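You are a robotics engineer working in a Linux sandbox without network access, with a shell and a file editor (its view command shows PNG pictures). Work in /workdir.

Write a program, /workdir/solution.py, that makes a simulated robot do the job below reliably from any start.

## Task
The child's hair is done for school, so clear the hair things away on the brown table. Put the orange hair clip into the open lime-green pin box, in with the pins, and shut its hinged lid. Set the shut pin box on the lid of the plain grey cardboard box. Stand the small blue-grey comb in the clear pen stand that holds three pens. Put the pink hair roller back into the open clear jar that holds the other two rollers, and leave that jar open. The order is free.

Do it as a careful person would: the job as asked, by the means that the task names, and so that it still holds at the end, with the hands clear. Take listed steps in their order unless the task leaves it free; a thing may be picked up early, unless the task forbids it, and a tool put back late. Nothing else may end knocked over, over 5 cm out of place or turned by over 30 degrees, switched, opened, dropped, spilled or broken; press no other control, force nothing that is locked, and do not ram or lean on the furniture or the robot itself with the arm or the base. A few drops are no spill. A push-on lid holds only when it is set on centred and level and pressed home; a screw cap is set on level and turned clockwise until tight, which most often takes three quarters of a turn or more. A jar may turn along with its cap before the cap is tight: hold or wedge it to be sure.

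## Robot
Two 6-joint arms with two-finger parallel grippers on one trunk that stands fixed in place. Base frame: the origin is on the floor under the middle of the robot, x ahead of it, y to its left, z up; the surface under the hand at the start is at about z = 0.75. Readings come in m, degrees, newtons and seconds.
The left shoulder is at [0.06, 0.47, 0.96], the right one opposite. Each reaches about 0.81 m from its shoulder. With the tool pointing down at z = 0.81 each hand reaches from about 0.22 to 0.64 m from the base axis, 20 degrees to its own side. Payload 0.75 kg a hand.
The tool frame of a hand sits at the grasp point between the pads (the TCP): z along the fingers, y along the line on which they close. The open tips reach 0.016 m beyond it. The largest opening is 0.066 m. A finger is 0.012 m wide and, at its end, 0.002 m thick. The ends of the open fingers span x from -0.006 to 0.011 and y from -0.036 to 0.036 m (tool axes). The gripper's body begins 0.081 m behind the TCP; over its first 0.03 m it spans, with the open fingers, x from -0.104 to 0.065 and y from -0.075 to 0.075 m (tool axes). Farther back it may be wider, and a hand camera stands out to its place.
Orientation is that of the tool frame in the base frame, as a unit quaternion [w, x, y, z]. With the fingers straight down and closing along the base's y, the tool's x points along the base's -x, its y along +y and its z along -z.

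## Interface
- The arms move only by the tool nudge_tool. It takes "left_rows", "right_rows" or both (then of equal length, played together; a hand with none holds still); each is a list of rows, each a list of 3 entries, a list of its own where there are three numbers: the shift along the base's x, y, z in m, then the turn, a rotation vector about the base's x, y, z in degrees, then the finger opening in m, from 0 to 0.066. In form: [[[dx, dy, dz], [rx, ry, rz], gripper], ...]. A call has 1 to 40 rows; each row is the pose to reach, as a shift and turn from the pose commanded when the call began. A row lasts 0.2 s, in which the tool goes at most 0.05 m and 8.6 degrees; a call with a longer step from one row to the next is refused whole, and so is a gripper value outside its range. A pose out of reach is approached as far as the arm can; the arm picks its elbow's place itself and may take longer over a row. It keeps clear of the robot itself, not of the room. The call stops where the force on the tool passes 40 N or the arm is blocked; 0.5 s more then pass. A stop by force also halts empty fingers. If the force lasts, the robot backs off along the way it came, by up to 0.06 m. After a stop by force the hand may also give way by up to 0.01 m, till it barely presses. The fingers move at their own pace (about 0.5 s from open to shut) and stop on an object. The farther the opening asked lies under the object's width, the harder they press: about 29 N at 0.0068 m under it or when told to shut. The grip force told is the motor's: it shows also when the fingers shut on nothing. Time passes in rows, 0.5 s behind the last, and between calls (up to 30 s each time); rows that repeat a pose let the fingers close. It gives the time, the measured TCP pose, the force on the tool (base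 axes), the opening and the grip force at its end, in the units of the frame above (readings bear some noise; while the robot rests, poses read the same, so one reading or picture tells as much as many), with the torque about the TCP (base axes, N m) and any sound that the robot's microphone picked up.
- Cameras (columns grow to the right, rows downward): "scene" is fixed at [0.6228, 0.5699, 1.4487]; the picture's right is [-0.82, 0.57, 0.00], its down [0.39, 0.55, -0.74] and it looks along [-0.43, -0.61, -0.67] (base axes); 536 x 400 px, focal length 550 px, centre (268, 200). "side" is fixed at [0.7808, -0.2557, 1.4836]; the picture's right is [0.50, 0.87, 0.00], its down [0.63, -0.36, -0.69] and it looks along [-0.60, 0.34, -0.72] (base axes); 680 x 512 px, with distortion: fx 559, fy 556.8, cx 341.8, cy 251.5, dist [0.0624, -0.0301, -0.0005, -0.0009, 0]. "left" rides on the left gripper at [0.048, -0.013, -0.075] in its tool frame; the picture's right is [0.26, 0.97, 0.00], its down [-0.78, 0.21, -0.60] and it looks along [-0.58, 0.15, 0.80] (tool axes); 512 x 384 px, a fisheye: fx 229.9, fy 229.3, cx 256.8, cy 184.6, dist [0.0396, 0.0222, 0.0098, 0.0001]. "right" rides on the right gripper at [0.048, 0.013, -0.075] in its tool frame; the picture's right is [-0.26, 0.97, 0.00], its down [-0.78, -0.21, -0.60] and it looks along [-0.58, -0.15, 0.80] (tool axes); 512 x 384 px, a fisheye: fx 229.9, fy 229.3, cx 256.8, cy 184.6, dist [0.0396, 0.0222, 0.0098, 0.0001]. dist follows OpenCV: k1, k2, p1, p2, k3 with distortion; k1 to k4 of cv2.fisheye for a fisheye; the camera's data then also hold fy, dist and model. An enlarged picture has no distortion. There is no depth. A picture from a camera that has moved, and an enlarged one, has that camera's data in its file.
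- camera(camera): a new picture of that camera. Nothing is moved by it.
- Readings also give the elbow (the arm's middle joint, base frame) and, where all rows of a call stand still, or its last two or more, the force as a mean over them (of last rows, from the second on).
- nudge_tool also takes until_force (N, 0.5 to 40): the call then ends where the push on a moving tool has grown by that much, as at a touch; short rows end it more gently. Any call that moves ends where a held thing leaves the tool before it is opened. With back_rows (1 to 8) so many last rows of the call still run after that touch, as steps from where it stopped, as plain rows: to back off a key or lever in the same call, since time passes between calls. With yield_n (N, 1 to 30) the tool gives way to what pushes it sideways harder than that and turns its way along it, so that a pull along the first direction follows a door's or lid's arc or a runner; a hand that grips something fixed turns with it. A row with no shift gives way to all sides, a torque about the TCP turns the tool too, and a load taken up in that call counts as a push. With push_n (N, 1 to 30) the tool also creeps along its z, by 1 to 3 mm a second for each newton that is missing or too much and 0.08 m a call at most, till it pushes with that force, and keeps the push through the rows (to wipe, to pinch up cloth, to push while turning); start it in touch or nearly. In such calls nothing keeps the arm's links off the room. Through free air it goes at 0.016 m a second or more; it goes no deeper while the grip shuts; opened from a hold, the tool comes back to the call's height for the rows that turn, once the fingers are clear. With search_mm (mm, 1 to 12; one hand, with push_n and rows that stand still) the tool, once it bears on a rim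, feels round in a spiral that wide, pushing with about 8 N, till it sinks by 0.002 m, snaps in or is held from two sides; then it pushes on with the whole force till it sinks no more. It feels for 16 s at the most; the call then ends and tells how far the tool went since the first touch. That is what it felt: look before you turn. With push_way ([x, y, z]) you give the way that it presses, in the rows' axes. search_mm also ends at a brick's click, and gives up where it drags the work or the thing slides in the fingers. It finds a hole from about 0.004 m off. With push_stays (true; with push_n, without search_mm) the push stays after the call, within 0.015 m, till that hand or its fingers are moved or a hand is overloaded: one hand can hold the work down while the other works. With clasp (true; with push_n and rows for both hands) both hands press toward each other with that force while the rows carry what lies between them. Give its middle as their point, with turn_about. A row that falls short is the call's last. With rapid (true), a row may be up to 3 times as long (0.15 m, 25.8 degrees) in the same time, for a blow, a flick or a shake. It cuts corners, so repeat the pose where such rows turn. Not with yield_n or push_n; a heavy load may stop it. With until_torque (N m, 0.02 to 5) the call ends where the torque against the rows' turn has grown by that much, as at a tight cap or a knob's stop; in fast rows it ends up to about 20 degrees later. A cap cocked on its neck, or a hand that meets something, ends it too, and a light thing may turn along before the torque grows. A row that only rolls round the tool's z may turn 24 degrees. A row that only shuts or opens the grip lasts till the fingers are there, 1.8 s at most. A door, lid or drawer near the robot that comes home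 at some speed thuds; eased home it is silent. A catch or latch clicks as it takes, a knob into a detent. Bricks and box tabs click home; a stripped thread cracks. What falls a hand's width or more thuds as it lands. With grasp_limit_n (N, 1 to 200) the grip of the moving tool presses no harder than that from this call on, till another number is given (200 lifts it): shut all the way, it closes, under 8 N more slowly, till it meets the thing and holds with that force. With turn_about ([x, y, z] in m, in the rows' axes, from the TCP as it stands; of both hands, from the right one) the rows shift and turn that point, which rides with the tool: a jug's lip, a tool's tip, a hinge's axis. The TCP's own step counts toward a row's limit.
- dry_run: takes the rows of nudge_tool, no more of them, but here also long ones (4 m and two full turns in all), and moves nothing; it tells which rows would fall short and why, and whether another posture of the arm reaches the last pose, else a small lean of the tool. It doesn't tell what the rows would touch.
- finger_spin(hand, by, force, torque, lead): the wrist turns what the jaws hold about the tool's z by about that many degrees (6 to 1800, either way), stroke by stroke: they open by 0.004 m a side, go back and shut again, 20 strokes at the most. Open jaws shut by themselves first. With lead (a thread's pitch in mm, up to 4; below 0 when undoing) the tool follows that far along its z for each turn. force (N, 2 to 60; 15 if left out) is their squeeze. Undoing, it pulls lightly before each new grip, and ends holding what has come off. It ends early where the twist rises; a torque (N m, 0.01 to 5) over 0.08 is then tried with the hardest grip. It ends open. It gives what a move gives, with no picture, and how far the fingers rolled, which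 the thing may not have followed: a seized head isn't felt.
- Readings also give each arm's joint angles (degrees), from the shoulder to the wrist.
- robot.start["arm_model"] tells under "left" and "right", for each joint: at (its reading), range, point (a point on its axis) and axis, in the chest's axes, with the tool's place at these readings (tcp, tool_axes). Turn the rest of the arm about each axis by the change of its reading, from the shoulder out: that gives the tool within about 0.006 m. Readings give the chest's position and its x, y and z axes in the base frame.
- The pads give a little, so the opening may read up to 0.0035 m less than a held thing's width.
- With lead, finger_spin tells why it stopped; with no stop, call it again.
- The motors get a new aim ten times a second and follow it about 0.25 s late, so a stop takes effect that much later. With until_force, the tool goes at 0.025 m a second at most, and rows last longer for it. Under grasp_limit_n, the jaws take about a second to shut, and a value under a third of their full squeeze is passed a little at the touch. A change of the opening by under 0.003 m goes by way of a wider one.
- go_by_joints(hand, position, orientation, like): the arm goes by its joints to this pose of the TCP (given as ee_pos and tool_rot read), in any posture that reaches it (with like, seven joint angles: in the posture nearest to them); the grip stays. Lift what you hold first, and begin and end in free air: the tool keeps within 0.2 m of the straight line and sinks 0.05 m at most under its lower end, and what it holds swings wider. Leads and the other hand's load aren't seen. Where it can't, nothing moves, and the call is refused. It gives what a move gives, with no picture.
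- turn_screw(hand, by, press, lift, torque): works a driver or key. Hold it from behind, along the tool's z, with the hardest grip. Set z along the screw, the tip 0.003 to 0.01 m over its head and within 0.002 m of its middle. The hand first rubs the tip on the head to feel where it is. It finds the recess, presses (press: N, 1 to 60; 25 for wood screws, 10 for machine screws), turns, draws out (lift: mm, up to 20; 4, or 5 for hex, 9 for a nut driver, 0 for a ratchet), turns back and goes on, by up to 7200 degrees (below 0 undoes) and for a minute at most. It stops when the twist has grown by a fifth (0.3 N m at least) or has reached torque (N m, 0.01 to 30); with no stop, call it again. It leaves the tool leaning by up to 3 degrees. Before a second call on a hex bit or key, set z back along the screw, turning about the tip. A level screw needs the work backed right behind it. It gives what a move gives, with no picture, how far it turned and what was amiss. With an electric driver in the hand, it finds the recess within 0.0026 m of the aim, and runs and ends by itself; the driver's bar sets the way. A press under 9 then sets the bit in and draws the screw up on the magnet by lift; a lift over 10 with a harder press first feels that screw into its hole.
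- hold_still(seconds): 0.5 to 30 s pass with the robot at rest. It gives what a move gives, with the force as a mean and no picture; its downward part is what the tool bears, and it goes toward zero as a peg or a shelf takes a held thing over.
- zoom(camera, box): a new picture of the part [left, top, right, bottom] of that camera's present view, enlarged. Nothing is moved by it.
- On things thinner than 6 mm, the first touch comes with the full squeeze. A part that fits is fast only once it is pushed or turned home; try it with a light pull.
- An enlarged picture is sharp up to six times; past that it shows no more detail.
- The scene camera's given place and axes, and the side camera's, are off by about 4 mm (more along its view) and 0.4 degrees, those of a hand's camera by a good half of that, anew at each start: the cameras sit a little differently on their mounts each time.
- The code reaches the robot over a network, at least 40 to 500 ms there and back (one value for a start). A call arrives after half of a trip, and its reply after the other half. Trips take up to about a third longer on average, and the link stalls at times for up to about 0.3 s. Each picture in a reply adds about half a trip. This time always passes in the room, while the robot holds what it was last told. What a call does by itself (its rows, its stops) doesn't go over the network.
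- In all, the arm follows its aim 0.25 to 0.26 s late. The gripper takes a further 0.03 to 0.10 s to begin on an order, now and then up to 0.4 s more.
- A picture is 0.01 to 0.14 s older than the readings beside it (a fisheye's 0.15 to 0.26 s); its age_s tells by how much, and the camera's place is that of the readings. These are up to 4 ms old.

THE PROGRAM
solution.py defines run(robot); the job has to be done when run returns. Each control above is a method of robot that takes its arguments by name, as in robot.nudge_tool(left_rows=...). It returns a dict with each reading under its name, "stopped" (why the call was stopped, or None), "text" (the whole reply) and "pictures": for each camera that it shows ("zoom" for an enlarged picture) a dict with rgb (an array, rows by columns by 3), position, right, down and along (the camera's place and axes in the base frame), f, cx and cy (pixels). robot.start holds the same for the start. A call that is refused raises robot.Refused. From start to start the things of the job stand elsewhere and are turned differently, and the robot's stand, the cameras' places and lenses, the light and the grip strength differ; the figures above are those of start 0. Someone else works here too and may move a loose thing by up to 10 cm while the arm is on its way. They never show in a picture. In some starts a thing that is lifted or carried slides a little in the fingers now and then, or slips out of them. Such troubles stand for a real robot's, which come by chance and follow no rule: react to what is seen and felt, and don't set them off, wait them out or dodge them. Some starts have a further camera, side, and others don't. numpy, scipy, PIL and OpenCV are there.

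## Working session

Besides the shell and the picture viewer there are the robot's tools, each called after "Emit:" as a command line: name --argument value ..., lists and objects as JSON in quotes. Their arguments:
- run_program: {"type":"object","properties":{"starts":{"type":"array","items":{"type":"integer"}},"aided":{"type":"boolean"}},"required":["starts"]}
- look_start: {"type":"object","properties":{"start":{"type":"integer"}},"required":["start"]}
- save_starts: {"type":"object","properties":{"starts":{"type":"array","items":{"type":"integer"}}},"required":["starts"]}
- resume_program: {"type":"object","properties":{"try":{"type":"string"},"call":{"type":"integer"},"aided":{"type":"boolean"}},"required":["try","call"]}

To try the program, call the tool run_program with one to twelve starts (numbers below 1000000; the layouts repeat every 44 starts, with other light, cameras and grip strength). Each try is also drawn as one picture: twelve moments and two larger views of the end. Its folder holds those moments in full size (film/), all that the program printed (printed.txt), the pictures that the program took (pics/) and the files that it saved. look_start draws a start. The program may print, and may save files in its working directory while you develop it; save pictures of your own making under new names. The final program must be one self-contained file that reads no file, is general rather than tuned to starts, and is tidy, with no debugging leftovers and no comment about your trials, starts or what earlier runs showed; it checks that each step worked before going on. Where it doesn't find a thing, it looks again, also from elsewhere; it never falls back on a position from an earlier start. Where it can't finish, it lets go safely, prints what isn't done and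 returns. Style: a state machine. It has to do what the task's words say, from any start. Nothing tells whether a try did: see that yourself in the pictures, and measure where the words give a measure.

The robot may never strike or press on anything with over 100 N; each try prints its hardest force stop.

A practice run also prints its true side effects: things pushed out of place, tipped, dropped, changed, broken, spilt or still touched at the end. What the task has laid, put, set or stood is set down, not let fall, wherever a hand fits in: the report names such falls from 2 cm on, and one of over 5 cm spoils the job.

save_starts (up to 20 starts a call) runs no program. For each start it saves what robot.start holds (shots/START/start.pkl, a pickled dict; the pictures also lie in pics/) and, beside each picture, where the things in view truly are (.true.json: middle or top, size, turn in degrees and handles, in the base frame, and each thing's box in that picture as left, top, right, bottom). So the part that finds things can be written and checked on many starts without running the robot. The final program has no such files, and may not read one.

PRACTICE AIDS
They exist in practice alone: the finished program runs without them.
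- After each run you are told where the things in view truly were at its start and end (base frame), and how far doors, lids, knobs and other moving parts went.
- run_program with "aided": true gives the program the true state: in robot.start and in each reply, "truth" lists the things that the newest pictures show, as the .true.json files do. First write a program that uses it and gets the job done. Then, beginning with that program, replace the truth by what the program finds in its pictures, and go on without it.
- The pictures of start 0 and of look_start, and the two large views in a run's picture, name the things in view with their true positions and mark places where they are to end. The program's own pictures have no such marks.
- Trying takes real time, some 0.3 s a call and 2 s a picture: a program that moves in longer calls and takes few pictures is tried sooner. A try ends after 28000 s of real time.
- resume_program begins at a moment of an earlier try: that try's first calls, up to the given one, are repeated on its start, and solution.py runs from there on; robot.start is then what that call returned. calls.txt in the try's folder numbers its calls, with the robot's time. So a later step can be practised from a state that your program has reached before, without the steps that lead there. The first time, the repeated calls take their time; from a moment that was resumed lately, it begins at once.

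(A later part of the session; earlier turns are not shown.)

Emit:
run_program --starts '[24,19,1,20,33,35,13,17]' --aided true

```text
start 24: the program ran to its end; ended at 498 s after 241 calls; force stops 0; side effects: hair pin tipped; hair pin tipped; picture: runs/025_start24/film.png
truly, at the start (base frame, m): orange hair clip middle [0.656, -0.175, 0.751], turned -142.0 degrees; pin box middle [0.606, -0.109, 0.76], turned 168.0 degrees; pin box lid middle [0.598, -0.148, 0.799], turned to 101.1 degrees (shut 0.0, open 115.0); gift box lid middle [0.636, 0.128, 0.811], turned -45.0 degrees; fine comb middle [0.319, 0.036, 0.751], turned -45.0 degrees; pen stand middle [0.417, 0.177, 0.788], turned -45.0 degrees; hair roller middle [0.449, -0.148, 0.78], turned 110.0 degrees; roller jar middle [0.495, 0.071, 0.794], turned -45.0 degrees; pen middle [0.408, 0.176, 0.812], turned -42.0 degrees; pen middle [0.431, 0.153, 0.811], turned -46.0 degrees; pen middle [0.416, 0.193, 0.808], turned -44.0 degrees; hair roller middle [0.48, 0.075, 0.784], turned -99.0 degrees; hair roller middle [0.506, 0.082, 0.784], turned -99.0 degrees; charging plug middle [0.48, 0.261, 0.753], turned -174.0 degrees; folded notice middle [0.339, 0.401, 0.765], its own corners [[0.305, 0.317, 0.75], [0.331, 0.32, 0.807], [0.314, 0.479, 0.807], [0.288, 0.476, 0.75]], 53% lying open
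truly, at the end (base frame, m): orange hair clip middle [0.638, 0.133, 0.82], turned 151.0 degrees; pin box middle [0.637, 0.127, 0.823], turned 165.0 degrees; pin box lid middle [0.637, 0.128, 0.837], turned to -0.0 degrees (shut 0.0, open 115.0); gift box lid middle [0.637, 0.128, 0.811], turned -45.0 degrees; fine comb middle [0.41, 0.162, 0.801], turned -43.0 degrees; pen stand middle [0.417, 0.177, 0.788], turned -45.0 degrees; hair roller middle [0.497, 0.053, 0.784], turned 121.0 degrees; roller jar middle [0.496, 0.07, 0.794], turned -49.0 degrees; folded notice middle [0.339, 0.401, 0.765], its own corners [[0.305, 0.317, 0.75], [0.331, 0.32, 0.807], [0.314, 0.479, 0.807], [0.288, 0.476, 0.75]], 53% lying open; phone middle [0.455, 0.388, 0.754], turned -174.0 degrees; pen middle [0.416, 0.193, 0.808], turned -44.0 degrees; pen middle [0.409, 0.177, 0.813], turned -40.0 degrees; charging plug middle [0.48, 0.261, 0.753], turned -174.0 degrees; pen middle [0.432, 0.153, 0.812], turned -47.0 degrees; right wardrobe door middle [0.034, 0.846, 1.019], turned to 0.0 degrees (shut 0.0, open 88.0)
truly, parts that move: pin box lid turns from 0 (shut) to 115 (open) degrees: 101.1 at the start, 0 to 101.3 on the way, -0 at the end; orange hair clip jaw turns from 0 (shut) to 26 (open) degrees: -0 at the start, -0 to -0 on the way, -0 at the end; right wardrobe door turns from 0 (shut) to 88 (open) degrees: 0 at the start, 0 to 0 on the way, 0 at the end

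start 19: the program ran to its end; ended at 495 s after 242 calls; force stops 0; side effects: hair pin tipped; picture: runs/025_start19/film.png
truly, at the start (base frame, m): orange hair clip middle [0.595, -0.201, 0.751], turned -27.0 degrees; pin box middle [0.646, -0.164, 0.76], turned -18.0 degrees; pin box lid middle [0.657, -0.126, 0.799], turned to 101.1 degrees (shut 0.0, open 115.0); gift box lid middle [0.601, 0.092, 0.811], turned -45.0 degrees; fine comb middle [0.284, 0.001, 0.751], turned -45.0 degrees; pen stand middle [0.382, 0.141, 0.788], turned -45.0 degrees; hair roller middle [0.477, -0.148, 0.78], turned 171.0 degrees; roller jar middle [0.46, 0.035, 0.794], turned -45.0 degrees; pen middle [0.373, 0.141, 0.812], turned -42.0 degrees; pen middle [0.396, 0.118, 0.811], turned -46.0 degrees; pen middle [0.381, 0.157, 0.808], turned -44.0 degrees; hair roller middle [0.445, 0.04, 0.784], turned -100.0 degrees; hair roller middle [0.471, 0.046, 0.784], turned -100.0 degrees; orange hair clip jaw middle [0.598, -0.202, 0.758], turned to -0.0 degrees (shut 0.0, open 26.0); charging plug middle [0.445, 0.225, 0.753], turned -174.0 degrees; hair pin middle [0.641, -0.178, 0.755], turned -23.0 degrees
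truly, at the end (base frame, m): orange hair clip middle [0.607, 0.094, 0.818], turned -14.0 degrees; pin box middle [0.605, 0.091, 0.823], turned -15.0 degrees; pin box lid middle [0.605, 0.09, 0.837], turned to -0.0 degrees (shut 0.0, open 115.0); gift box lid middle [0.601, 0.092, 0.811], turned -45.0 degrees; fine comb middle [0.375, 0.127, 0.801], turned -44.0 degrees; pen stand middle [0.382, 0.141, 0.788], turned -45.0 degrees; hair roller middle [0.464, 0.025, 0.784], turned 168.0 degrees; roller jar middle [0.461, 0.035, 0.794], turned -45.0 degrees; folded notice middle [0.304, 0.366, 0.765], its own corners [[0.27, 0.282, 0.75], [0.295, 0.284, 0.807], [0.279, 0.443, 0.807], [0.253, 0.441, 0.75]], 53% lying open; phone middle [0.419, 0.352, 0.754], turned -174.0 degrees; pen middle [0.381, 0.157, 0.808], turned -44.0 degrees; charging plug middle [0.445, 0.225, 0.753], turned -174.0 degrees; pen middle [0.373, 0.141, 0.813], turned -41.0 degrees; pen middle [0.396, 0.118, 0.812], turned -47.0 degrees; radio tuning knob middle [0.662, 0.372, 0.777], turned to 0.0 degrees (shut 0.0, open 270.0); trinket box lid middle [0.728, 0.464, 0.904], turned to -0.0 degrees (shut 0.0, open 105.0)
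truly, parts that move: pin box lid turns from 0 (shut) to 115 (open) degrees: 101.1 at the start, 0 to 103.9 on the way, -0 at the end; orange hair clip jaw turns from 0 (shut) to 26 (open) degrees: -0 at the start, -0 to -0 on the way, -0 at the end; right wardrobe door turns from 0 (shut) to 88 (open) degrees: 0 at the start, 0 to 0 on the way, 0 at the end; trinket box lid turns from 0 (shut) to 105 (open) degrees: -0 at the start, -0 to -0 on the way, -0 at the end; radio tuning knob turns from 0 (shut) to 270 (open) degrees: 0 at the start, 0 to 0 on the way, 0 at the end

start 1: the program ran to its end; ended at 560 s after 262 calls; force stops 0; side effects: hair pin tipped; picture: runs/025_start1/film.png
truly, at the start (base frame, m): orange hair clip middle [0.506, -0.211, 0.751], turned 165.0 degrees; pin box middle [0.636, -0.175, 0.76], turned 109.0 degrees; pin box lid middle [0.599, -0.187, 0.799], turned to 101.1 degrees (shut 0.0, open 115.0); gift box lid middle [0.601, 0.092, 0.811], turned -45.0 degrees; fine comb middle [0.284, 0.001, 0.751], turned -45.0 degrees; pen stand middle [0.382, 0.141, 0.788], turned -45.0 degrees; hair roller middle [0.556, -0.128, 0.78], turned 38.0 degrees; roller jar middle [0.46, 0.035, 0.794], turned -45.0 degrees; pen middle [0.396, 0.118, 0.811], turned -46.0 degrees; pen middle [0.373, 0.141, 0.812], turned -42.0 degrees; pen middle [0.381, 0.157, 0.808], turned -44.0 degrees; hair roller middle [0.445, 0.04, 0.784], turned -100.0 degrees; hair roller middle [0.471, 0.046, 0.784], turned -100.0 degrees; charging plug middle [0.445, 0.225, 0.753], turned -174.0 degrees; gift box middle [0.601, 0.092, 0.779], turned -45.0 degrees; folded notice middle [0.304, 0.366, 0.765], its own corners [[0.27, 0.282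, 0.75], [0.295, 0.284, 0.807], [0.279, 0.443, 0.807], [0.253, 0.441, 0.75]], 53% lying open
truly, at the end (base frame, m): orange hair clip middle [0.602, 0.096, 0.82], turned -137.0 degrees; pin box middle [0.604, 0.092, 0.823], turned -179.0 degrees; pin box lid middle [0.604, 0.092, 0.837], turned to -0.0 degrees (shut 0.0, open 115.0); gift box lid middle [0.601, 0.092, 0.811], turned -45.0 degrees; fine comb middle [0.371, 0.128, 0.801], turned -46.0 degrees; pen stand middle [0.381, 0.14, 0.788], turned -46.0 degrees; hair roller middle [0.462, 0.027, 0.784], turned 41.0 degrees; roller jar middle [0.459, 0.035, 0.794], turned -44.0 degrees; folded notice middle [0.304, 0.366, 0.765], its own corners [[0.27, 0.282, 0.75], [0.295, 0.284, 0.807], [0.279, 0.443, 0.807], [0.253, 0.441, 0.75]], 53% lying open; phone middle [0.419, 0.352, 0.754], turned -174.0 degrees; pen middle [0.38, 0.156, 0.808], turned -46.0 degrees; charging plug middle [0.445, 0.225, 0.753], turned -174.0 degrees; pen middle [0.372, 0.14, 0.813], turned -39.0 degrees; pen middle [0.394, 0.116, 0.811], turned -47.0 degrees; right wardrobe door middle [-0.001, 0.811, 1.019], turned to 0.0 degrees (shut 0.0, open 88.0)
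truly, parts that move: pin box lid turns from 0 (shut) to 115 (open) degrees: 101.1 at the start, -0 to 101.7 on the way, -0 at the end; orange hair clip jaw turns from 0 (shut) to 26 (open) degrees: -0 at the start, -0 to 1.2 on the way, -0 at the end; right wardrobe door turns from 0 (shut) to 88 (open) degrees: 0 at the start, 0 to 0 on the way, 0 at the end

start 20: the program ran to its end; ended at 875 s after 380 calls; force stops 0; side effects: none; picture: runs/025_start20/film.png
truly, at the start (base frame, m): orange hair clip middle [0.659, -0.223, 0.751], turned -172.0 degrees; pin box middle [0.537, -0.033, 0.76], turned 121.0 degrees; pin box lid middle [0.503, -0.053, 0.799], turned to 101.1 degrees (shut 0.0, open 115.0); gift box lid middle [0.601, 0.092, 0.811], turned -45.0 degrees; fine comb middle [0.284, 0.001, 0.751], turned -45.0 degrees; pen stand middle [0.382, 0.141, 0.788], turned -45.0 degrees; hair roller middle [0.457, -0.088, 0.78], turned 52.0 degrees; roller jar middle [0.46, 0.035, 0.794], turned -45.0 degrees; pen middle [0.373, 0.141, 0.812], turned -42.0 degrees; pen middle [0.396, 0.118, 0.811], turned -46.0 degrees; pen middle [0.381, 0.157, 0.808], turned -44.0 degrees; hair roller middle [0.445, 0.04, 0.784], turned -100.0 degrees; hair roller middle [0.471, 0.046, 0.784], turned -100.0 degrees; charging plug middle [0.445, 0.225, 0.753], turned -174.0 degrees; folded notice middle [0.304, 0.366, 0.765], its own corners [[0.27, 0.282, 0.75], [0.295, 0.284, 0.807], [0.279, 0.443, 0.807], [0.253, 0.441, 0.75]], 53% lying open; phone middle [0.419, 0.352, 0.754], turned -174.0 degrees
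truly, at the end (base frame, m): orange hair clip middle [0.597, 0.102, 0.82], turned -128.0 degrees; pin box middle [0.604, 0.091, 0.823], turned -60.0 degrees; pin box lid middle [0.603, 0.09, 0.837], turned to -0.0 degrees (shut 0.0, open 115.0); gift box lid middle [0.601, 0.092, 0.811], turned -45.0 degrees; fine comb middle [0.378, 0.124, 0.805], turned -45.0 degrees; pen stand middle [0.382, 0.141, 0.788], turned -45.0 degrees; hair roller middle [0.463, 0.02, 0.784], turned 53.0 degrees; roller jar middle [0.459, 0.035, 0.794], turned -43.0 degrees; folded notice middle [0.304, 0.366, 0.765], its own corners [[0.27, 0.282, 0.75], [0.295, 0.284, 0.807], [0.279, 0.443, 0.807], [0.253, 0.441, 0.75]], 53% lying open; phone middle [0.419, 0.352, 0.754], turned -174.0 degrees; pen middle [0.381, 0.157, 0.808], turned -44.0 degrees; charging plug middle [0.445, 0.225, 0.753], turned -174.0 degrees; pen middle [0.373, 0.141, 0.813], turned -41.0 degrees; pen middle [0.396, 0.118, 0.812], turned -46.0 degrees; right wardrobe door middle [-0.001, 0.811, 1.019], turned to 0.0 degrees (shut 0.0, open 88.0)
truly, parts that move: pin box lid turns from 0 (shut) to 115 (open) degrees: 101.1 at the start, 0 to 101.6 on the way, -0 at the end; right wardrobe door turns from 0 (shut) to 88 (open) degrees: 0 at the start, 0 to 0 on the way, 0 at the end; orange hair clip jaw turns from 0 (shut) to 26 (open) degrees: -0 at the start, -0 to -0 on the way, -0 at the end; radio tuning knob turns from 0 (shut) to 270 (open) degrees: 0 at the start, 0 to 0 on the way, 0 at the end; trinket box lid turns from 0 (shut) to 105 (open) degrees: -0 at the start, -0 to -0 on the way, -0 at the end

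start 33: the program ran to its end; ended at 466 s after 236 calls; force stops 0; side effects: none; picture: runs/025_start33/film.png
truly, at the start (base frame, m): orange hair clip middle [0.532, -0.16, 0.751], turned -175.0 degrees; pin box middle [0.568, -0.073, 0.76], turned 149.0 degrees; pin box lid middle [0.548, -0.107, 0.799], turned to 101.1 degrees (shut 0.0, open 115.0); gift box lid middle [0.566, 0.127, 0.811], turned -45.0 degrees; fine comb middle [0.248, 0.036, 0.751], turned -45.0 degrees; pen stand middle [0.346, 0.177, 0.788], turned -45.0 degrees; hair roller middle [0.457, -0.124, 0.78], turned -41.0 degrees; roller jar middle [0.424, 0.071, 0.794], turned -45.0 degrees; pen middle [0.337, 0.176, 0.812], turned -42.0 degrees; pen middle [0.36, 0.153, 0.811], turned -46.0 degrees; pen middle [0.345, 0.192, 0.808], turned -44.0 degrees; hair roller middle [0.409, 0.075, 0.784], turned -100.0 degrees; hair roller middle [0.435, 0.081, 0.784], turned -100.0 degrees; charging plug middle [0.409, 0.261, 0.753], turned -174.0 degrees; orange hair clip jaw middle [0.529, -0.16, 0.758], turned to -0.0 degrees (shut 0.0, open 26.0); folded notice middle [0.269, 0.401, 0.765], its own corners [[0.234, 0.317, 0.75], [0.26, 0.32, 0.807], [0.244, 0.479, 0.807], [0.218, 0.476, 0.75]], 53% lying open
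truly, at the end (base frame, m): orange hair clip middle [0.567, 0.124, 0.82], turned -91.0 degrees; pin box middle [0.567, 0.125, 0.823], turned -45.0 degrees; pin box lid middle [0.567, 0.125, 0.837], turned to -0.0 degrees (shut 0.0, open 115.0); gift box lid middle [0.566, 0.127, 0.811], turned -45.0 degrees; fine comb middle [0.339, 0.163, 0.801], turned -43.0 degrees; pen stand middle [0.346, 0.177, 0.788], turned -45.0 degrees; hair roller middle [0.43, 0.056, 0.784], turned -41.0 degrees; roller jar middle [0.425, 0.07, 0.794], turned -47.0 degrees; folded notice middle [0.269, 0.401, 0.765], its own corners [[0.234, 0.317, 0.75], [0.26, 0.32, 0.807], [0.244, 0.479, 0.807], [0.218, 0.476, 0.75]], 53% lying open; phone middle [0.384, 0.388, 0.754], turned -174.0 degrees; pen middle [0.345, 0.192, 0.808], turned -44.0 degrees; pen middle [0.338, 0.177, 0.813], turned -42.0 degrees; charging plug middle [0.409, 0.261, 0.753], turned -174.0 degrees; pen middle [0.36, 0.153, 0.811], turned -46.0 degrees; radio tuning knob middle [0.627, 0.407, 0.777], turned to 0.0 degrees (shut 0.0, open 270.0); trinket box lid middle [0.692, 0.5, 0.904], turned to -0.0 degrees (shut 0.0, open 105.0)
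truly, parts that move: pin box lid turns from 0 (shut) to 115 (open) degrees: 101.1 at the start, 0 to 101.7 on the way, -0 at the end; orange hair clip jaw turns from 0 (shut) to 26 (open) degrees: -0 at the start, -0 to -0 on the way, -0 at the end; radio tuning knob turns from 0 (shut) to 270 (open) degrees: 0 at the start, 0 to 0 on the way, 0 at the end; trinket box lid turns from 0 (shut) to 105 (open) degrees: -0 at the start, -0 to -0 on the way, -0 at the end

start 35: the program ran to its end; ended at 439 s after 215 calls; force stops 0; side effects: none; picture: runs/025_start35/film.png
truly, at the start (base frame, m): orange hair clip middle [0.665, -0.156, 0.751], turned 157.0 degrees; pin box middle [0.495, -0.003, 0.76], turned -75.0 degrees; pin box lid middle [0.533, 0.008, 0.799], turned to 101.1 degrees (shut 0.0, open 115.0); gift box lid middle [0.566, 0.198, 0.811], turned -45.0 degrees; fine comb middle [0.248, 0.107, 0.751], turned -45.0 degrees; pen stand middle [0.346, 0.247, 0.788], turned -45.0 degrees; hair roller middle [0.358, -0.006, 0.78], turned -61.0 degrees; roller jar middle [0.424, 0.141, 0.794], turned -45.0 degrees; pen middle [0.36, 0.224, 0.811], turned -46.0 degrees; pen middle [0.337, 0.247, 0.812], turned -42.0 degrees; pen middle [0.345, 0.263, 0.808], turned -44.0 degrees; hair roller middle [0.409, 0.146, 0.784], turned -100.0 degrees; hair roller middle [0.435, 0.152, 0.784], turned -100.0 degrees; charging plug middle [0.409, 0.331, 0.753], turned -174.0 degrees; gift box middle [0.566, 0.198, 0.779], turned -45.0 degrees
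truly, at the end (base frame, m): orange hair clip middle [0.568, 0.196, 0.82], turned -88.0 degrees; pin box middle [0.565, 0.198, 0.823], turned -44.0 degrees; pin box lid middle [0.564, 0.198, 0.837], turned to -0.0 degrees (shut 0.0, open 115.0); gift box lid middle [0.566, 0.198, 0.811], turned -45.0 degrees; fine comb middle [0.339, 0.234, 0.801], turned -43.0 degrees; pen stand middle [0.346, 0.247, 0.788], turned -45.0 degrees; hair roller middle [0.429, 0.121, 0.784], turned -64.0 degrees; roller jar middle [0.427, 0.139, 0.794], turned -49.0 degrees; folded notice middle [0.269, 0.472, 0.765], its own corners [[0.234, 0.388, 0.75], [0.26, 0.39, 0.807], [0.244, 0.549, 0.807], [0.218, 0.547, 0.75]], 53% lying open; phone middle [0.384, 0.458, 0.754], turned -174.0 degrees; pen middle [0.345, 0.263, 0.808], turned -44.0 degrees; pen middle [0.338, 0.247, 0.813], turned -40.0 degrees; charging plug middle [0.409, 0.331, 0.753], turned -174.0 degrees; pen middle [0.36, 0.224, 0.811], turned -46.0 degrees; radio tuning knob middle [0.627, 0.478, 0.777], turned to 0.0 degrees (shut 0.0, open 270.0); hair roller middle [0.411, 0.145, 0.784], turned -105.0 degrees
truly, parts that move: pin box lid turns from 0 (shut) to 115 (open) degrees: 101.1 at the start, 0 to 101.4 on the way, -0 at the end; orange hair clip jaw turns from 0 (shut) to 26 (open) degrees: -0 at the start, -0 to -0 on the way, -0 at the end; radio tuning knob turns from 0 (shut) to 270 (open) degrees: 0 at the start, 0 to 0 on the way, 0 at the end

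start 13: the program ran to its end; ended at 520 s after 241 calls; force stops 0; side effects: none; picture: runs/025_start13/film.png
truly, at the start (base frame, m): orange hair clip middle [0.472, -0.111, 0.751], turned -41.0 degrees; pin box middle [0.577, -0.02, 0.76], turned -11.0 degrees; pin box lid middle [0.585, 0.019, 0.799], turned to 101.1 degrees (shut 0.0, open 115.0); gift box lid middle [0.601, 0.163, 0.811], turned -45.0 degrees; fine comb middle [0.284, 0.071, 0.751], turned -45.0 degrees; pen stand middle [0.382, 0.212, 0.788], turned -45.0 degrees; hair roller middle [0.399, -0.086, 0.78], turned -3.0 degrees; roller jar middle [0.46, 0.106, 0.794], turned -45.0 degrees; pen middle [0.373, 0.211, 0.812], turned -42.0 degrees; pen middle [0.396, 0.188, 0.811], turned -46.0 degrees; pen middle [0.381, 0.228, 0.808], turned -44.0 degrees; hair roller middle [0.445, 0.11, 0.784], turned -100.0 degrees; hair roller middle [0.471, 0.117, 0.784], turned -100.0 degrees; charging plug middle [0.445, 0.296, 0.753], turned -174.0 degrees; gift box middle [0.601, 0.163, 0.779], turned -45.0 degrees; folded notice middle [0.304, 0.436, 0.765], its own corners [[0.27, 0.352, 0.75], [0.295, 0.355, 0.807], [0.279, 0.514, 0.807], [0.253, 0.511, 0.75]], 53% lying open
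truly, at the end (base frame, m): orange hair clip middle [0.602, 0.164, 0.82], turned -30.0 degrees; pin box middle [0.602, 0.165, 0.823], turned 15.0 degrees; pin box lid middle [0.602, 0.165, 0.837], turned to 0.0 degrees (shut 0.0, open 115.0); gift box lid middle [0.601, 0.163, 0.811], turned -45.0 degrees; fine comb middle [0.375, 0.198, 0.801], turned -44.0 degrees; pen stand middle [0.382, 0.212, 0.788], turned -45.0 degrees; hair roller middle [0.463, 0.09, 0.784], turned -3.0 degrees; roller jar middle [0.46, 0.106, 0.794], turned -45.0 degrees; folded notice middle [0.304, 0.436, 0.765], its own corners [[0.27, 0.352, 0.75], [0.295, 0.355, 0.807], [0.279, 0.514, 0.807], [0.253, 0.511, 0.75]], 53% lying open; phone middle [0.419, 0.423, 0.754], turned -174.0 degrees; pen middle [0.381, 0.228, 0.808], turned -44.0 degrees; pen middle [0.373, 0.212, 0.813], turned -40.0 degrees; charging plug middle [0.445, 0.296, 0.753], turned -174.0 degrees; pen middle [0.396, 0.188, 0.812], turned -46.0 degrees
truly, parts that move: pin box lid turns from 0 (shut) to 115 (open) degrees: 101.1 at the start, -0 to 101.5 on the way, 0 at the end; orange hair clip jaw turns from 0 (shut) to 26 (open) degrees: -0 at the start, -0 to -0 on the way, -0 at the end

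start 17: the program ran to its end; ended at 522 s after 267 calls; force stops 0; side effects: hair pin tipped; picture: runs/025_start17/film.png
truly, at the start (base frame, m): orange hair clip middle [0.442, -0.1, 0.751], turned -122.0 degrees; pin box middle [0.558, 0.03, 0.76], turned -61.0 degrees; pin box lid middle [0.592, 0.049, 0.799], turned to 101.1 degrees (shut 0.0, open 115.0); gift box lid middle [0.566, 0.198, 0.811], turned -45.0 degrees; fine comb middle [0.248, 0.107, 0.751], turned -45.0 degrees; pen stand middle [0.346, 0.247, 0.788], turned -45.0 degrees; hair roller middle [0.489, -0.051, 0.78], turned -106.0 degrees; roller jar middle [0.424, 0.141, 0.794], turned -45.0 degrees; pen middle [0.36, 0.224, 0.811], turned -46.0 degrees; pen middle [0.337, 0.247, 0.812], turned -42.0 degrees; pen middle [0.345, 0.263, 0.808], turned -44.0 degrees; hair roller middle [0.409, 0.146, 0.784], turned -100.0 degrees; hair roller middle [0.435, 0.152, 0.784], turned -100.0 degrees; orange hair clip jaw middle [0.441, -0.102, 0.758], turned to -0.0 degrees (shut 0.0, open 26.0); charging plug middle [0.409, 0.331, 0.753], turned -174.0 degrees; gift box middle [0.566, 0.198, 0.779], turned -45.0 degrees
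truly, at the end (base frame, m): orange hair clip middle [0.569, 0.197, 0.818], turned 28.0 degrees; pin box middle [0.569, 0.199, 0.823], turned 29.0 degrees; pin box lid middle [0.57, 0.198, 0.837], turned to -0.0 degrees (shut 0.0, open 115.0); gift box lid middle [0.566, 0.198, 0.811], turned -45.0 degrees; fine comb middle [0.339, 0.233, 0.802], turned -44.0 degrees; pen stand middle [0.346, 0.247, 0.788], turned -45.0 degrees; hair roller middle [0.429, 0.13, 0.784], turned -135.0 degrees; roller jar middle [0.424, 0.142, 0.794], turned -45.0 degrees; folded notice middle [0.269, 0.472, 0.765], its own corners [[0.234, 0.388, 0.75], [0.26, 0.39, 0.807], [0.244, 0.549, 0.807], [0.218, 0.547, 0.75]], 53% lying open; phone middle [0.384, 0.458, 0.754], turned -174.0 degrees; pen middle [0.345, 0.263, 0.808], turned -44.0 degrees; pen middle [0.338, 0.247, 0.813], turned -40.0 degrees; charging plug middle [0.409, 0.331, 0.753], turned -174.0 degrees; pen middle [0.361, 0.224, 0.812], turned -45.0 degrees; hair roller middle [0.41, 0.146, 0.784], turned -99.0 degrees; radio tuning knob middle [0.627, 0.478, 0.777], turned to 0.0 degrees (shut 0.0, open 270.0)
truly, parts that move: pin box lid turns from 0 (shut) to 115 (open) degrees: 101.1 at the start, -0 to 104.3 on the way, -0 at the end; orange hair clip jaw turns from 0 (shut) to 26 (open) degrees: -0 at the start, -0 to -0 on the way, -0 at the end; radio tuning knob turns from 0 (shut) to 270 (open) degrees: 0 at the start, 0 to 0 on the way, 0 at the end
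```

```bash
cd /workdir/dev && ls && ls ../runs | tail -20 && python3 rep.py 25 2>&1 | head -120
```

```text
__pycache__
a1.py
a2.py
a3.py
b1.py
build.py
c1.py
calls.py
cam.py
core.py
dims.py
dims2.py
e1.py
e2.py
e3.py
e4.py
e5.py
ed.py
ex.py
f1.py
f2.py
fr.py
fr2.py
fs.py
fs2.py
g1.py
g2.py
jr.py
k1.py
k2.py
k3.py
k4.py
k5.py
kin.py
lg.py
loc.py
m1.py
p1.py
p2.py
pins.py
prof.py
rec.py
reloc.py
rep.py
replay.py
s1.py
s2.py
s3.py
s4.py
t1.py
t10.py
t11.py
t12.py
t2.py
t3.py
t4.py
t5.py
t6.py
t7.py
t8.py
t9.py
tt.py
util.py
v1.py
vw.py
x_body.py
x_collect.py
x_lid.py
x_one.py
x_res.py
x_servo.py
x_servo2.py
x_trace.py
016_start0
017_start0
018_start0
019_start0
020_start0
021_start0
022_start0
023_start1
023_start3
023_start30
023_start4
024_start0
025_start1
025_start13
025_start17
025_start19
025_start20
025_start24
025_start33
025_start35
##### 025_start1
  roller> r9.2
      hold #36 SLID 20.8 q 0.16 0.13 0.24 [ 1.5 1. -11.3] -13.5°
      Trouble: something is in the hand's way
      Trouble: something is in the hand's way
      Trouble: something is in the hand's way
      lowered #67 err [2.6 2.1 7.9] 0.8°
      follow roller #76 [13.2 0.4] 0.0° q0.52
  roller>jar l5.5 | comb>stand l2.7 | pin box> r10.8
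      >> #155-156 pin box [ 0. -1. 4.] yaw 108.0 109.0 tilt 8
      lowered #165 err [-3. 0.7 -0.8] 0.3°
      follow pin box #174 [-3.8 -2. ] 8.8° q0.47 lid 102.7
  clip>pin r2.6 | pin box>lid r0.4 | pin box>grey l5.6
      real 499 s, cpu 81 s, calls 263 looks 5F 11 45 54 62 113 117F 123F 125F 162F 192F 229 233 238 240F
##### 025_start13
  roller>jar l5.5 | comb>stand l2.8 | pin box> r7.1
      follow pin box #95 [12.1 65.9] 178.6° q0.50 lid 79.3
      Trouble: no way is seen to put the clip into the pin box
      follow pin box #112 [-12.1 -65.4] -179.9° q0.50 lid 100.6
      pin box (585,-16) -11° q0.50 | grey box (608,166) 45° q0.41 | jar (467,110) 0° q0.42 | stand (389,217) 45° q0.40 | clip (479,-106) 140° q0.33
  pin box> r7.2
      >> #122-123 pin box [2. 0. 4.] yaw -11.0 -10.0 tilt 8
      hold #126 SLID 1.9 q 0.31 0.37 0.41 [-0.9 1. 2.7] -0.1°
      follow pin box #141 [0.9 4. ] 1.5° q0.50 lid 101.2
  clip>pin r3.5
      >> #147-148 orange hair clip [-21. 56. 0.] yaw -41.0 -46.0 tilt 0
      >> #148-149 orange hair clip [-6. 17. 0.] yaw -46.0 -47.0 tilt 0
      follow clip #149 [-20.1 55.8] -5.9° q0.43
  clip>pin r3.7
      follow clip #153 [-6.2 17.3] -0.6° q0.44
  clip>pin r3.7 | pin box>lid l0.4 | pin box>grey l4.8
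      real 439 s, cpu 75 s, calls 242 looks 6 10F 61 67F 69 106F 171F 225F
##### 025_start17
      pin box (561,26) -60° q0.46 | grey box (569,196) 45° q0.44 | jar (427,140) 0° q0.49 | stand (350,246) 45° q0.42 | comb (251,105) 44° q0.53 | clip (444
  roller>jar l8.0 | roller>jar l5.8 | comb>stand l3.1
      hold #102 SLID 27.9 q 0.33 0.47 0.45 [-0.8 0.1 3.7] 0.5°
  clip> r7.5
      >> #132-133 orange hair clip [-5. 4. 0.] yaw -122.0 -122.0 tilt 2
  clip>pin l4.3 | pin box> l8.3
      >> #192-193 orange hair clip [-13. -5. 2.] yaw -32.0 -49.0 tilt 8
      >> #192-193 pin box [ 0. -1. 4.] yaw -61.0 -61.0 tilt 8
  pin box>lid l1.4 | pin box>grey l4.5
      hold #248 SLID 58.9 q 0.22 0.36 0.36 [-1.1 0.1 1.5] -2.6°
      real 449 s, cpu 67 s, calls 268 looks 9F 91 97F 99 160F 250F
##### 025_start19
  roller> r9.1
      hold #39 SLID 20.9 q 0.12 0.37 0.32 [-2.7 0.2 -0.4] 0.1°
  roller>jar l5.8 | comb>stand l2.8 | clip>pin r5.0
      hold #139 SLID 11.4 q 0.23 0.30 0.35 [-1. -1.1 8. ] -10.2°
      lowered #145 err [-2.9 -1.1 -3.3] 0.5°
  pin box> r7.6
      >> #165-166 orange hair clip [ 3. -10. 3.] yaw -8.0 -11.0 tilt 8
      >> #165-166 pin box [1. 1. 4.] yaw -18.0 -18.0 tilt 8
      hold #169 SLID 1.7 q 0.21 0.20 0.30 [ 1.2 -1.9 -5. ] -1.3°
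      lowered #175 err [1.5 2. 4.5] 0.5°
  pin box>lid l1.2 | pin box>grey l5.3
      real 431 s, cpu 62 s, calls 243 looks 10F 100F 187
##### 025_start20
  roller> r8.9 | roller>jar l5.7 | comb>stand l2.8
      !! stopped 100 stopped in row 6 (left hand): the held thing left the tool; the commanded p e78
      Trouble: the left arm stopped: stopped in row 6 (left hand): the held thing left the tool; the commanded pose is now the measured one
      pin box (531,-36) 122° q0.45 | grey box (595,89) 45° q0.46 | jar (454,32) 0° q0.47 | stand (376,139) 45° q0.48 | comb (277,-2) 45° q0.41 | clip (653,-
  comb>stand l3.2
      >> #124-125 fine comb [ 0. 55. 0.] yaw -45.0 -44.0 tilt 90
      >> #125-126 fine comb [0. 9. 0.] yaw -44.0 -44.0 tilt 90
      follow comb #126 [23.5 87.8] 0.8° q0.48
  comb>stand r3.2
      follow comb #132 [-22.7 -24.4] -0.3° q0.60
  comb>stand l5.8 | pin box> r14.2
      >> #178-179 pin box [0. 1. 4.] yaw 121.0 122.0 tilt 8
  clip>pin r4.4 | pin box>lid r1.4 | pin box> r10.0
      lowered #261 err [-2.1 -1.4 -4.6] 0.2°
  pin box>grey l6.6
      !! stopped 295 stopped in row 10 (left hand): the held thing left the tool; the commanded e44
      Trouble: the left arm stopped: stopped in row 10 (left hand): the held thing left the tool; the commanded pose is now the measured one
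      follow pin box #313 [-9.7 48.9] -16.5° q0.48 lid 0.0
      pin box (414,-50) 133° q0.48 | grey box (596,89) 45° q0.49 | jar (453,32) 0° q0.41 | stand (376,139) 45° q0.43
  pin box> r9.8 | pin box>grey l5.5
      real 683 s, cpu 89 s, calls 381 looks 93 99F 126 147F 292 379
##### 025_start24
  roller> r8.6 | roller>jar l5.4 | comb>stand l2.8 | pin box> r7.6
      lowered #129 err [-2.1 -1.1 -3.7] 0.3°
      >> #129-130 pin box [-2. 0. 4.] yaw 168.0 167.0 tilt 8
  clip>pin r5.5
      lowered #158 err [2.9 0.2 1.3] 0.4°
      hold #166 SLID 11.2 q 0.24 0.30 0.32 [-3.1 -1.3 10.3] -4.3°
  pin box>lid r0.4 | pin box>grey l4.8
      real 432 s, cpu 62 s, calls 242 looks 9F 92 98F 166F 169F 218 237F
##### 025_start33
  roller> r8.5 | roller>jar l5.3 | comb>stand l2.8 | pin box> r7.8
      >> #131-132 pin box [0. 2. 4.] yaw 149.0 149.0 tilt 7
      follow pin box #151 [-1.9 -8.8] -5.4° q0.48 lid 101.7
  clip>pin r2.8 | pin box>lid r0.4 | pin box>grey l4.8
      real 405 s, cpu 60 s, calls 237 looks 9F 99 101 232
##### 025_start35
      pin box (499,-8) -74° q0.47 | grey box (570,194) 45° q0.51 | jar (430,137) 0° q0.45 | stand (352,244) 45° q0.40 | comb (253,102) 45° q0.51 | clip (670
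  comb>stand l3.1 | pin box> r6.4
      lowered #76 err [1.6 3. 2.3] 0.5°
  clip>pin r8.5
      hold #100 SLID 11.4 q 0.25 0.32 0.20 [ 1. -0.6 2. ] -3.5°
  pin box>lid l0.6 | pin box>grey l4.6
      Trouble: no way is seen to put the roller into the jar
      follow grey box #181 [-0.7 0.6] 0.4° q0.22
      grey box (569,195) 46° q0.22 | jar (429,138) 0° q0.54 | stand (351,244) 45° q0.52 | roller (362,-10) 0° q0.44
  roller>jar l5.3
      real 394 s, cpu 63 s, calls 216 looks 10F 98 148F 150F 175F
```

```bash
cd /workdir/dev && cat pins.py; cat tt.py; cat rep.py; cat calls.py
```

```text
from calls import *
for run in sys.argv[1:]:
    C=calls(run); last=None; print(run)
    for i,(n,k,r) in enumerate(C):
        T=r.get('truth') or []; b=[t for t in T if t['name']=='pin box']; P=[t for t in T if t['name']=='hair pin']
        if b and len(P)==3:
            b=b[0]; a=np.radians(b['yaw']); R=np.array([[np.cos(a),np.sin(a),0],[-np.sin(a),np.cos(a),0],[0,0,1]])
            now=np.array(sorted([[*(R@(np.array(p['centre'])-b['centre'])*1e3),p['tilt']] for p in P],key=lambda x:x[1]))
            if last is None or np.abs(now-last).max()>3: print(' ',i,now.round().astype(int).tolist(),'box tilt',b['tilt']); last=now
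# truth of named things over calls: tt.py RUN 'range' name...
from calls import *
C=calls(sys.argv[1])
for i in eval(sys.argv[2]):
    n,k,r=C[i]; h='left' if 'left_rows' in k else 'right' if 'right_rows' in k else None
    print(i,n[:3],*([np.array(r[h+'_ee_pos'])*1e3,'%.1f'%(r[h+'_opening']*1e3),np.array(r[h+'_wrist_force']).round()] if h else []),' '.join('%s%s t%d'%(t['name'].split()[-1],(np.array(t['centre'])*1e3).astype(int).tolist(),t.get('tilt',0)) for t in r.get('truth') or [] if t['name'] in sys.argv[3:]).replace(' ',''),list(r['pictures']) if i==eval(sys.argv[2])[0] else '')
import sys,glob,re,numpy as np
def nums(s): return np.array([float(x) for x in re.findall(r'-?\d+\.?\d*',s)])
for a in sys.argv[1:]:
  for d in sorted(glob.glob('/workdir/runs/%s*'%(a if '_' in a else '%03d_'%int(a)))):
    print('#####',d.split('/')[-1]); looks=[]; pend=[]; tb=False
    for l in open(d+'/out.txt'):
        l=l.rstrip(); s=l.strip(); show=False
        if s.startswith('plan '):
            m=re.match(r'plan (.*?) (roller|comb|clip|pin box) -> (.*?) (left|right) (\S+) (.*)',s); t=re.findall(r'tilt (\d+)',m[6])
            pend.append('%s>%s %s%s'%(m[2],m[3].split()[0].replace('None','' if len(t)>1 else 'lid'),m[4][0],m[5])); continue
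        if s.startswith('Traceback'): tb=True
        if s.startswith('real'): tb=False
        if tb or s.startswith(('Trouble','>>','!!','Not done','real')) or 'LOST' in s or 'SLID' in s or 'False' in s or 'thud' in s: show=True
        if s.startswith('lowered'): e=nums(s.split('err')[1]); show=np.abs(e[:2]).max()>2.6 or abs(e[2])>3.5
        if s.startswith('follow') and 'LOST' not in s: e=nums(s.split('[')[1]); show=np.hypot(*e[:2])>4 or e[3]<0.26
        if s.startswith('look'): looks.append(s.split()[1]+('F' if 'False' in s else '')); show=False
        if s.startswith('confirm grey'): show=False
        if s.startswith('>>'):
            e=nums(s[s.index('['):]); show=np.linalg.norm(e[:3])>5.5 or (e[-1]>4 and 'comb' not in s and 'clip' not in s)
        if s.startswith('real'): s+=' looks '+' '.join(looks)
        if s.startswith('pin box (') or (s.count('|')>2): show=s.count('|')<6 or min(nums(' '.join(re.findall(r'q(\S+)',s))))<0.2
        if s.startswith('rings'): show=not s.startswith(('rings 2','rings 3'))
        if show and pend: print(' ',' | '.join(pend)); pend=[]
        if show: print('     ',re.sub(r'\s+',' ',s)[:150])
import pickle,sys,glob,numpy as np
np.set_printoptions(suppress=True,precision=1,linewidth=220)
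def calls(run):
    L=pickle.load(open(glob.glob('/workdir/runs/%s/log.pkl'%run)[0],'rb')); return [l for l in L if l[0]!='note']
if __name__=='__main__':
  C=calls(sys.argv[1])
  for i in eval(sys.argv[2]):
    n,k,r=C[i]
    for h in('left','right'):
        if h+'_rows' in k:
            rows=k[h+'_rows']; print(i,h[0],len(rows),'last',np.array(rows[-1][0])*1e3,np.array(rows[-1][1]),'p',np.array(r[h+'_ee_pos'])*1e3,'F',r[h+'_wrist_force'],'q',np.delete(np.array(r[h+'_joint angles']),2),'STOP' if r['stopped'] else '')
```

```bash
cd /workdir/dev && python3 pins.py 025_start24 025_start19 025_start1 025_start17 025_start20 025_start33 025_start35 025_start13 2>&1 | cut -c1-160; ls ../runs/025_start24 | head -30; cat ../runs/025_start24/printed.txt 2>/dev/null | tail -30 | cut -c1-250
```

```text
025_start24
  23 [[0, -14, -5, 0], [0, -1, -5, 0], [0, 13, -5, 0]] box tilt 0
  130 [[6, -8, -6, 172], [-12, 14, 6, 30], [22, 20, 5, 97]] box tilt 8
  134 [[5, -7, -6, 172], [-12, 14, 6, 30], [22, 21, 5, 92]] box tilt 8
  140 [[7, -12, -5, 180], [-8, 10, -5, 0], [7, 21, 3, 159]] box tilt 0
  193 [[7, -12, -5, 180], [-7, 11, -5, 0], [6, 22, -5, 180]] box tilt 0
025_start19
  25 [[0, -15, -5, 0], [-1, 0, -5, 0], [0, 14, -5, 0]] box tilt 0
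  167 [[0, -12, -7, 8], [3, 4, -4, 8], [0, 15, -3, 172]] box tilt 8
  174 [[1, -11, -6, 4], [4, 4, -5, 4], [2, 15, -4, 176]] box tilt 4
  176 [[0, -12, -5, 0], [3, 13, -5, 0], [1, 19, -5, 180]] box tilt 0
025_start1
  6 [[0, -15, -5, 0], [1, -1, -5, 0], [0, 14, -5, 0]] box tilt 0
  156 [[8, 2, -3, 8], [8, 11, -3, 8], [8, 18, 6, 86]] box tilt 8
  166 [[8, 1, -5, 0], [7, 10, -5, 0], [8, 18, 5, 90]] box tilt 0
  194 [[8, 1, -5, 0], [8, 10, -5, 0], [9, 17, 4, 101]] box tilt 0
  195 [[8, 1, -5, 0], [8, 10, -5, 0], [3, 17, -4, 90]] box tilt 0
  217 [[8, 0, -5, 0], [7, 10, -5, 0], [2, 17, -4, 94]] box tilt 0
  239 [[8, 2, -5, 8], [7, 10, -4, 8], [2, 18, -1, 98]] box tilt 8
  250 [[8, 1, -5, 3], [7, 10, -5, 3], [2, 18, -3, 93]] box tilt 3
  251 [[8, 1, -5, 2], [7, 10, -5, 2], [2, 17, -4, 89]] box tilt 2
025_start17
  23 [[0, -15, -5, 0], [0, -1, -5, 0], [0, 13, -5, 0]] box tilt 0
  193 [[0, -13, -7, 8], [-4, 6, -4, 8], [2, 15, -1, 98]] box tilt 8
  203 [[0, -14, -5, 0], [-4, 8, -5, 0], [1, 17, -4, 90]] box tilt 0
  246 [[0, -14, -5, 7], [-3, 9, -4, 7], [1, 17, -3, 91]] box tilt 7
  256 [[0, -14, -4, 3], [-3, 9, -5, 3], [1, 17, -3, 90]] box tilt 3
025_start20
  25 [[1, -14, -5, 0], [1, -1, -5, 0], [1, 13, -5, 0]] box tilt 0
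  179 [[6, -15, -4, 8], [4, -3, -4, 8], [5, 11, -4, 8]] box tilt 8
  194 [[4, -16, -5, 0], [3, -3, -5, 0], [4, 10, -5, 0]] box tilt 0
025_start33
  24 [[0, -15, -5, 0], [0, -1, -5, 0], [-1, 13, -5, 0]] box tilt 0
  132 [[-1, -14, -5, 7], [-1, -1, -5, 7], [-2, 14, -5, 7]] box tilt 7
  143 [[0, -15, -5, 0], [-1, -1, -5, 0], [-1, 13, -5, 0]] box tilt 0
025_start35
  58 [[0, -16, -5, 0], [0, -1, -5, 0], [0, 14, -5, 0]] box tilt 0
025_start13
  23 [[0, -15, -5, 0], [0, -1, -5, 0], [0, 13, -5, 0]] box tilt 0
  123 [[4, -18, -4, 8], [3, 0, -4, 8], [5, 15, -4, 8]] box tilt 8
  133 [[4, -19, -5, 0], [3, -2, -5, 0], [5, 15, -5, 0]] box tilt 0
calls.txt
film
film.png
log.pkl
out.txt
pics
printed.txt
snap0_survey.pkl
snap112_verify.pkl
snap118_choose.pkl
snap119_pick.pkl
snap132_deliver.pkl
snap142_verify.pkl
snap148_choose.pkl
snap148_pick.pkl
snap162_deliver.pkl
snap175_verify.pkl
snap181_choose.pkl
snap181_shut.pkl
snap195_verify.pkl
snap201_choose.pkl
snap203_pick.pkl
snap20_choose.pkl
snap217_deliver.pkl
snap21_pick.pkl
snap235_verify.pkl
snap240_choose.pkl
snap240_finish.pkl
snap35_deliver.pkl
snap45_verify.pkl
```

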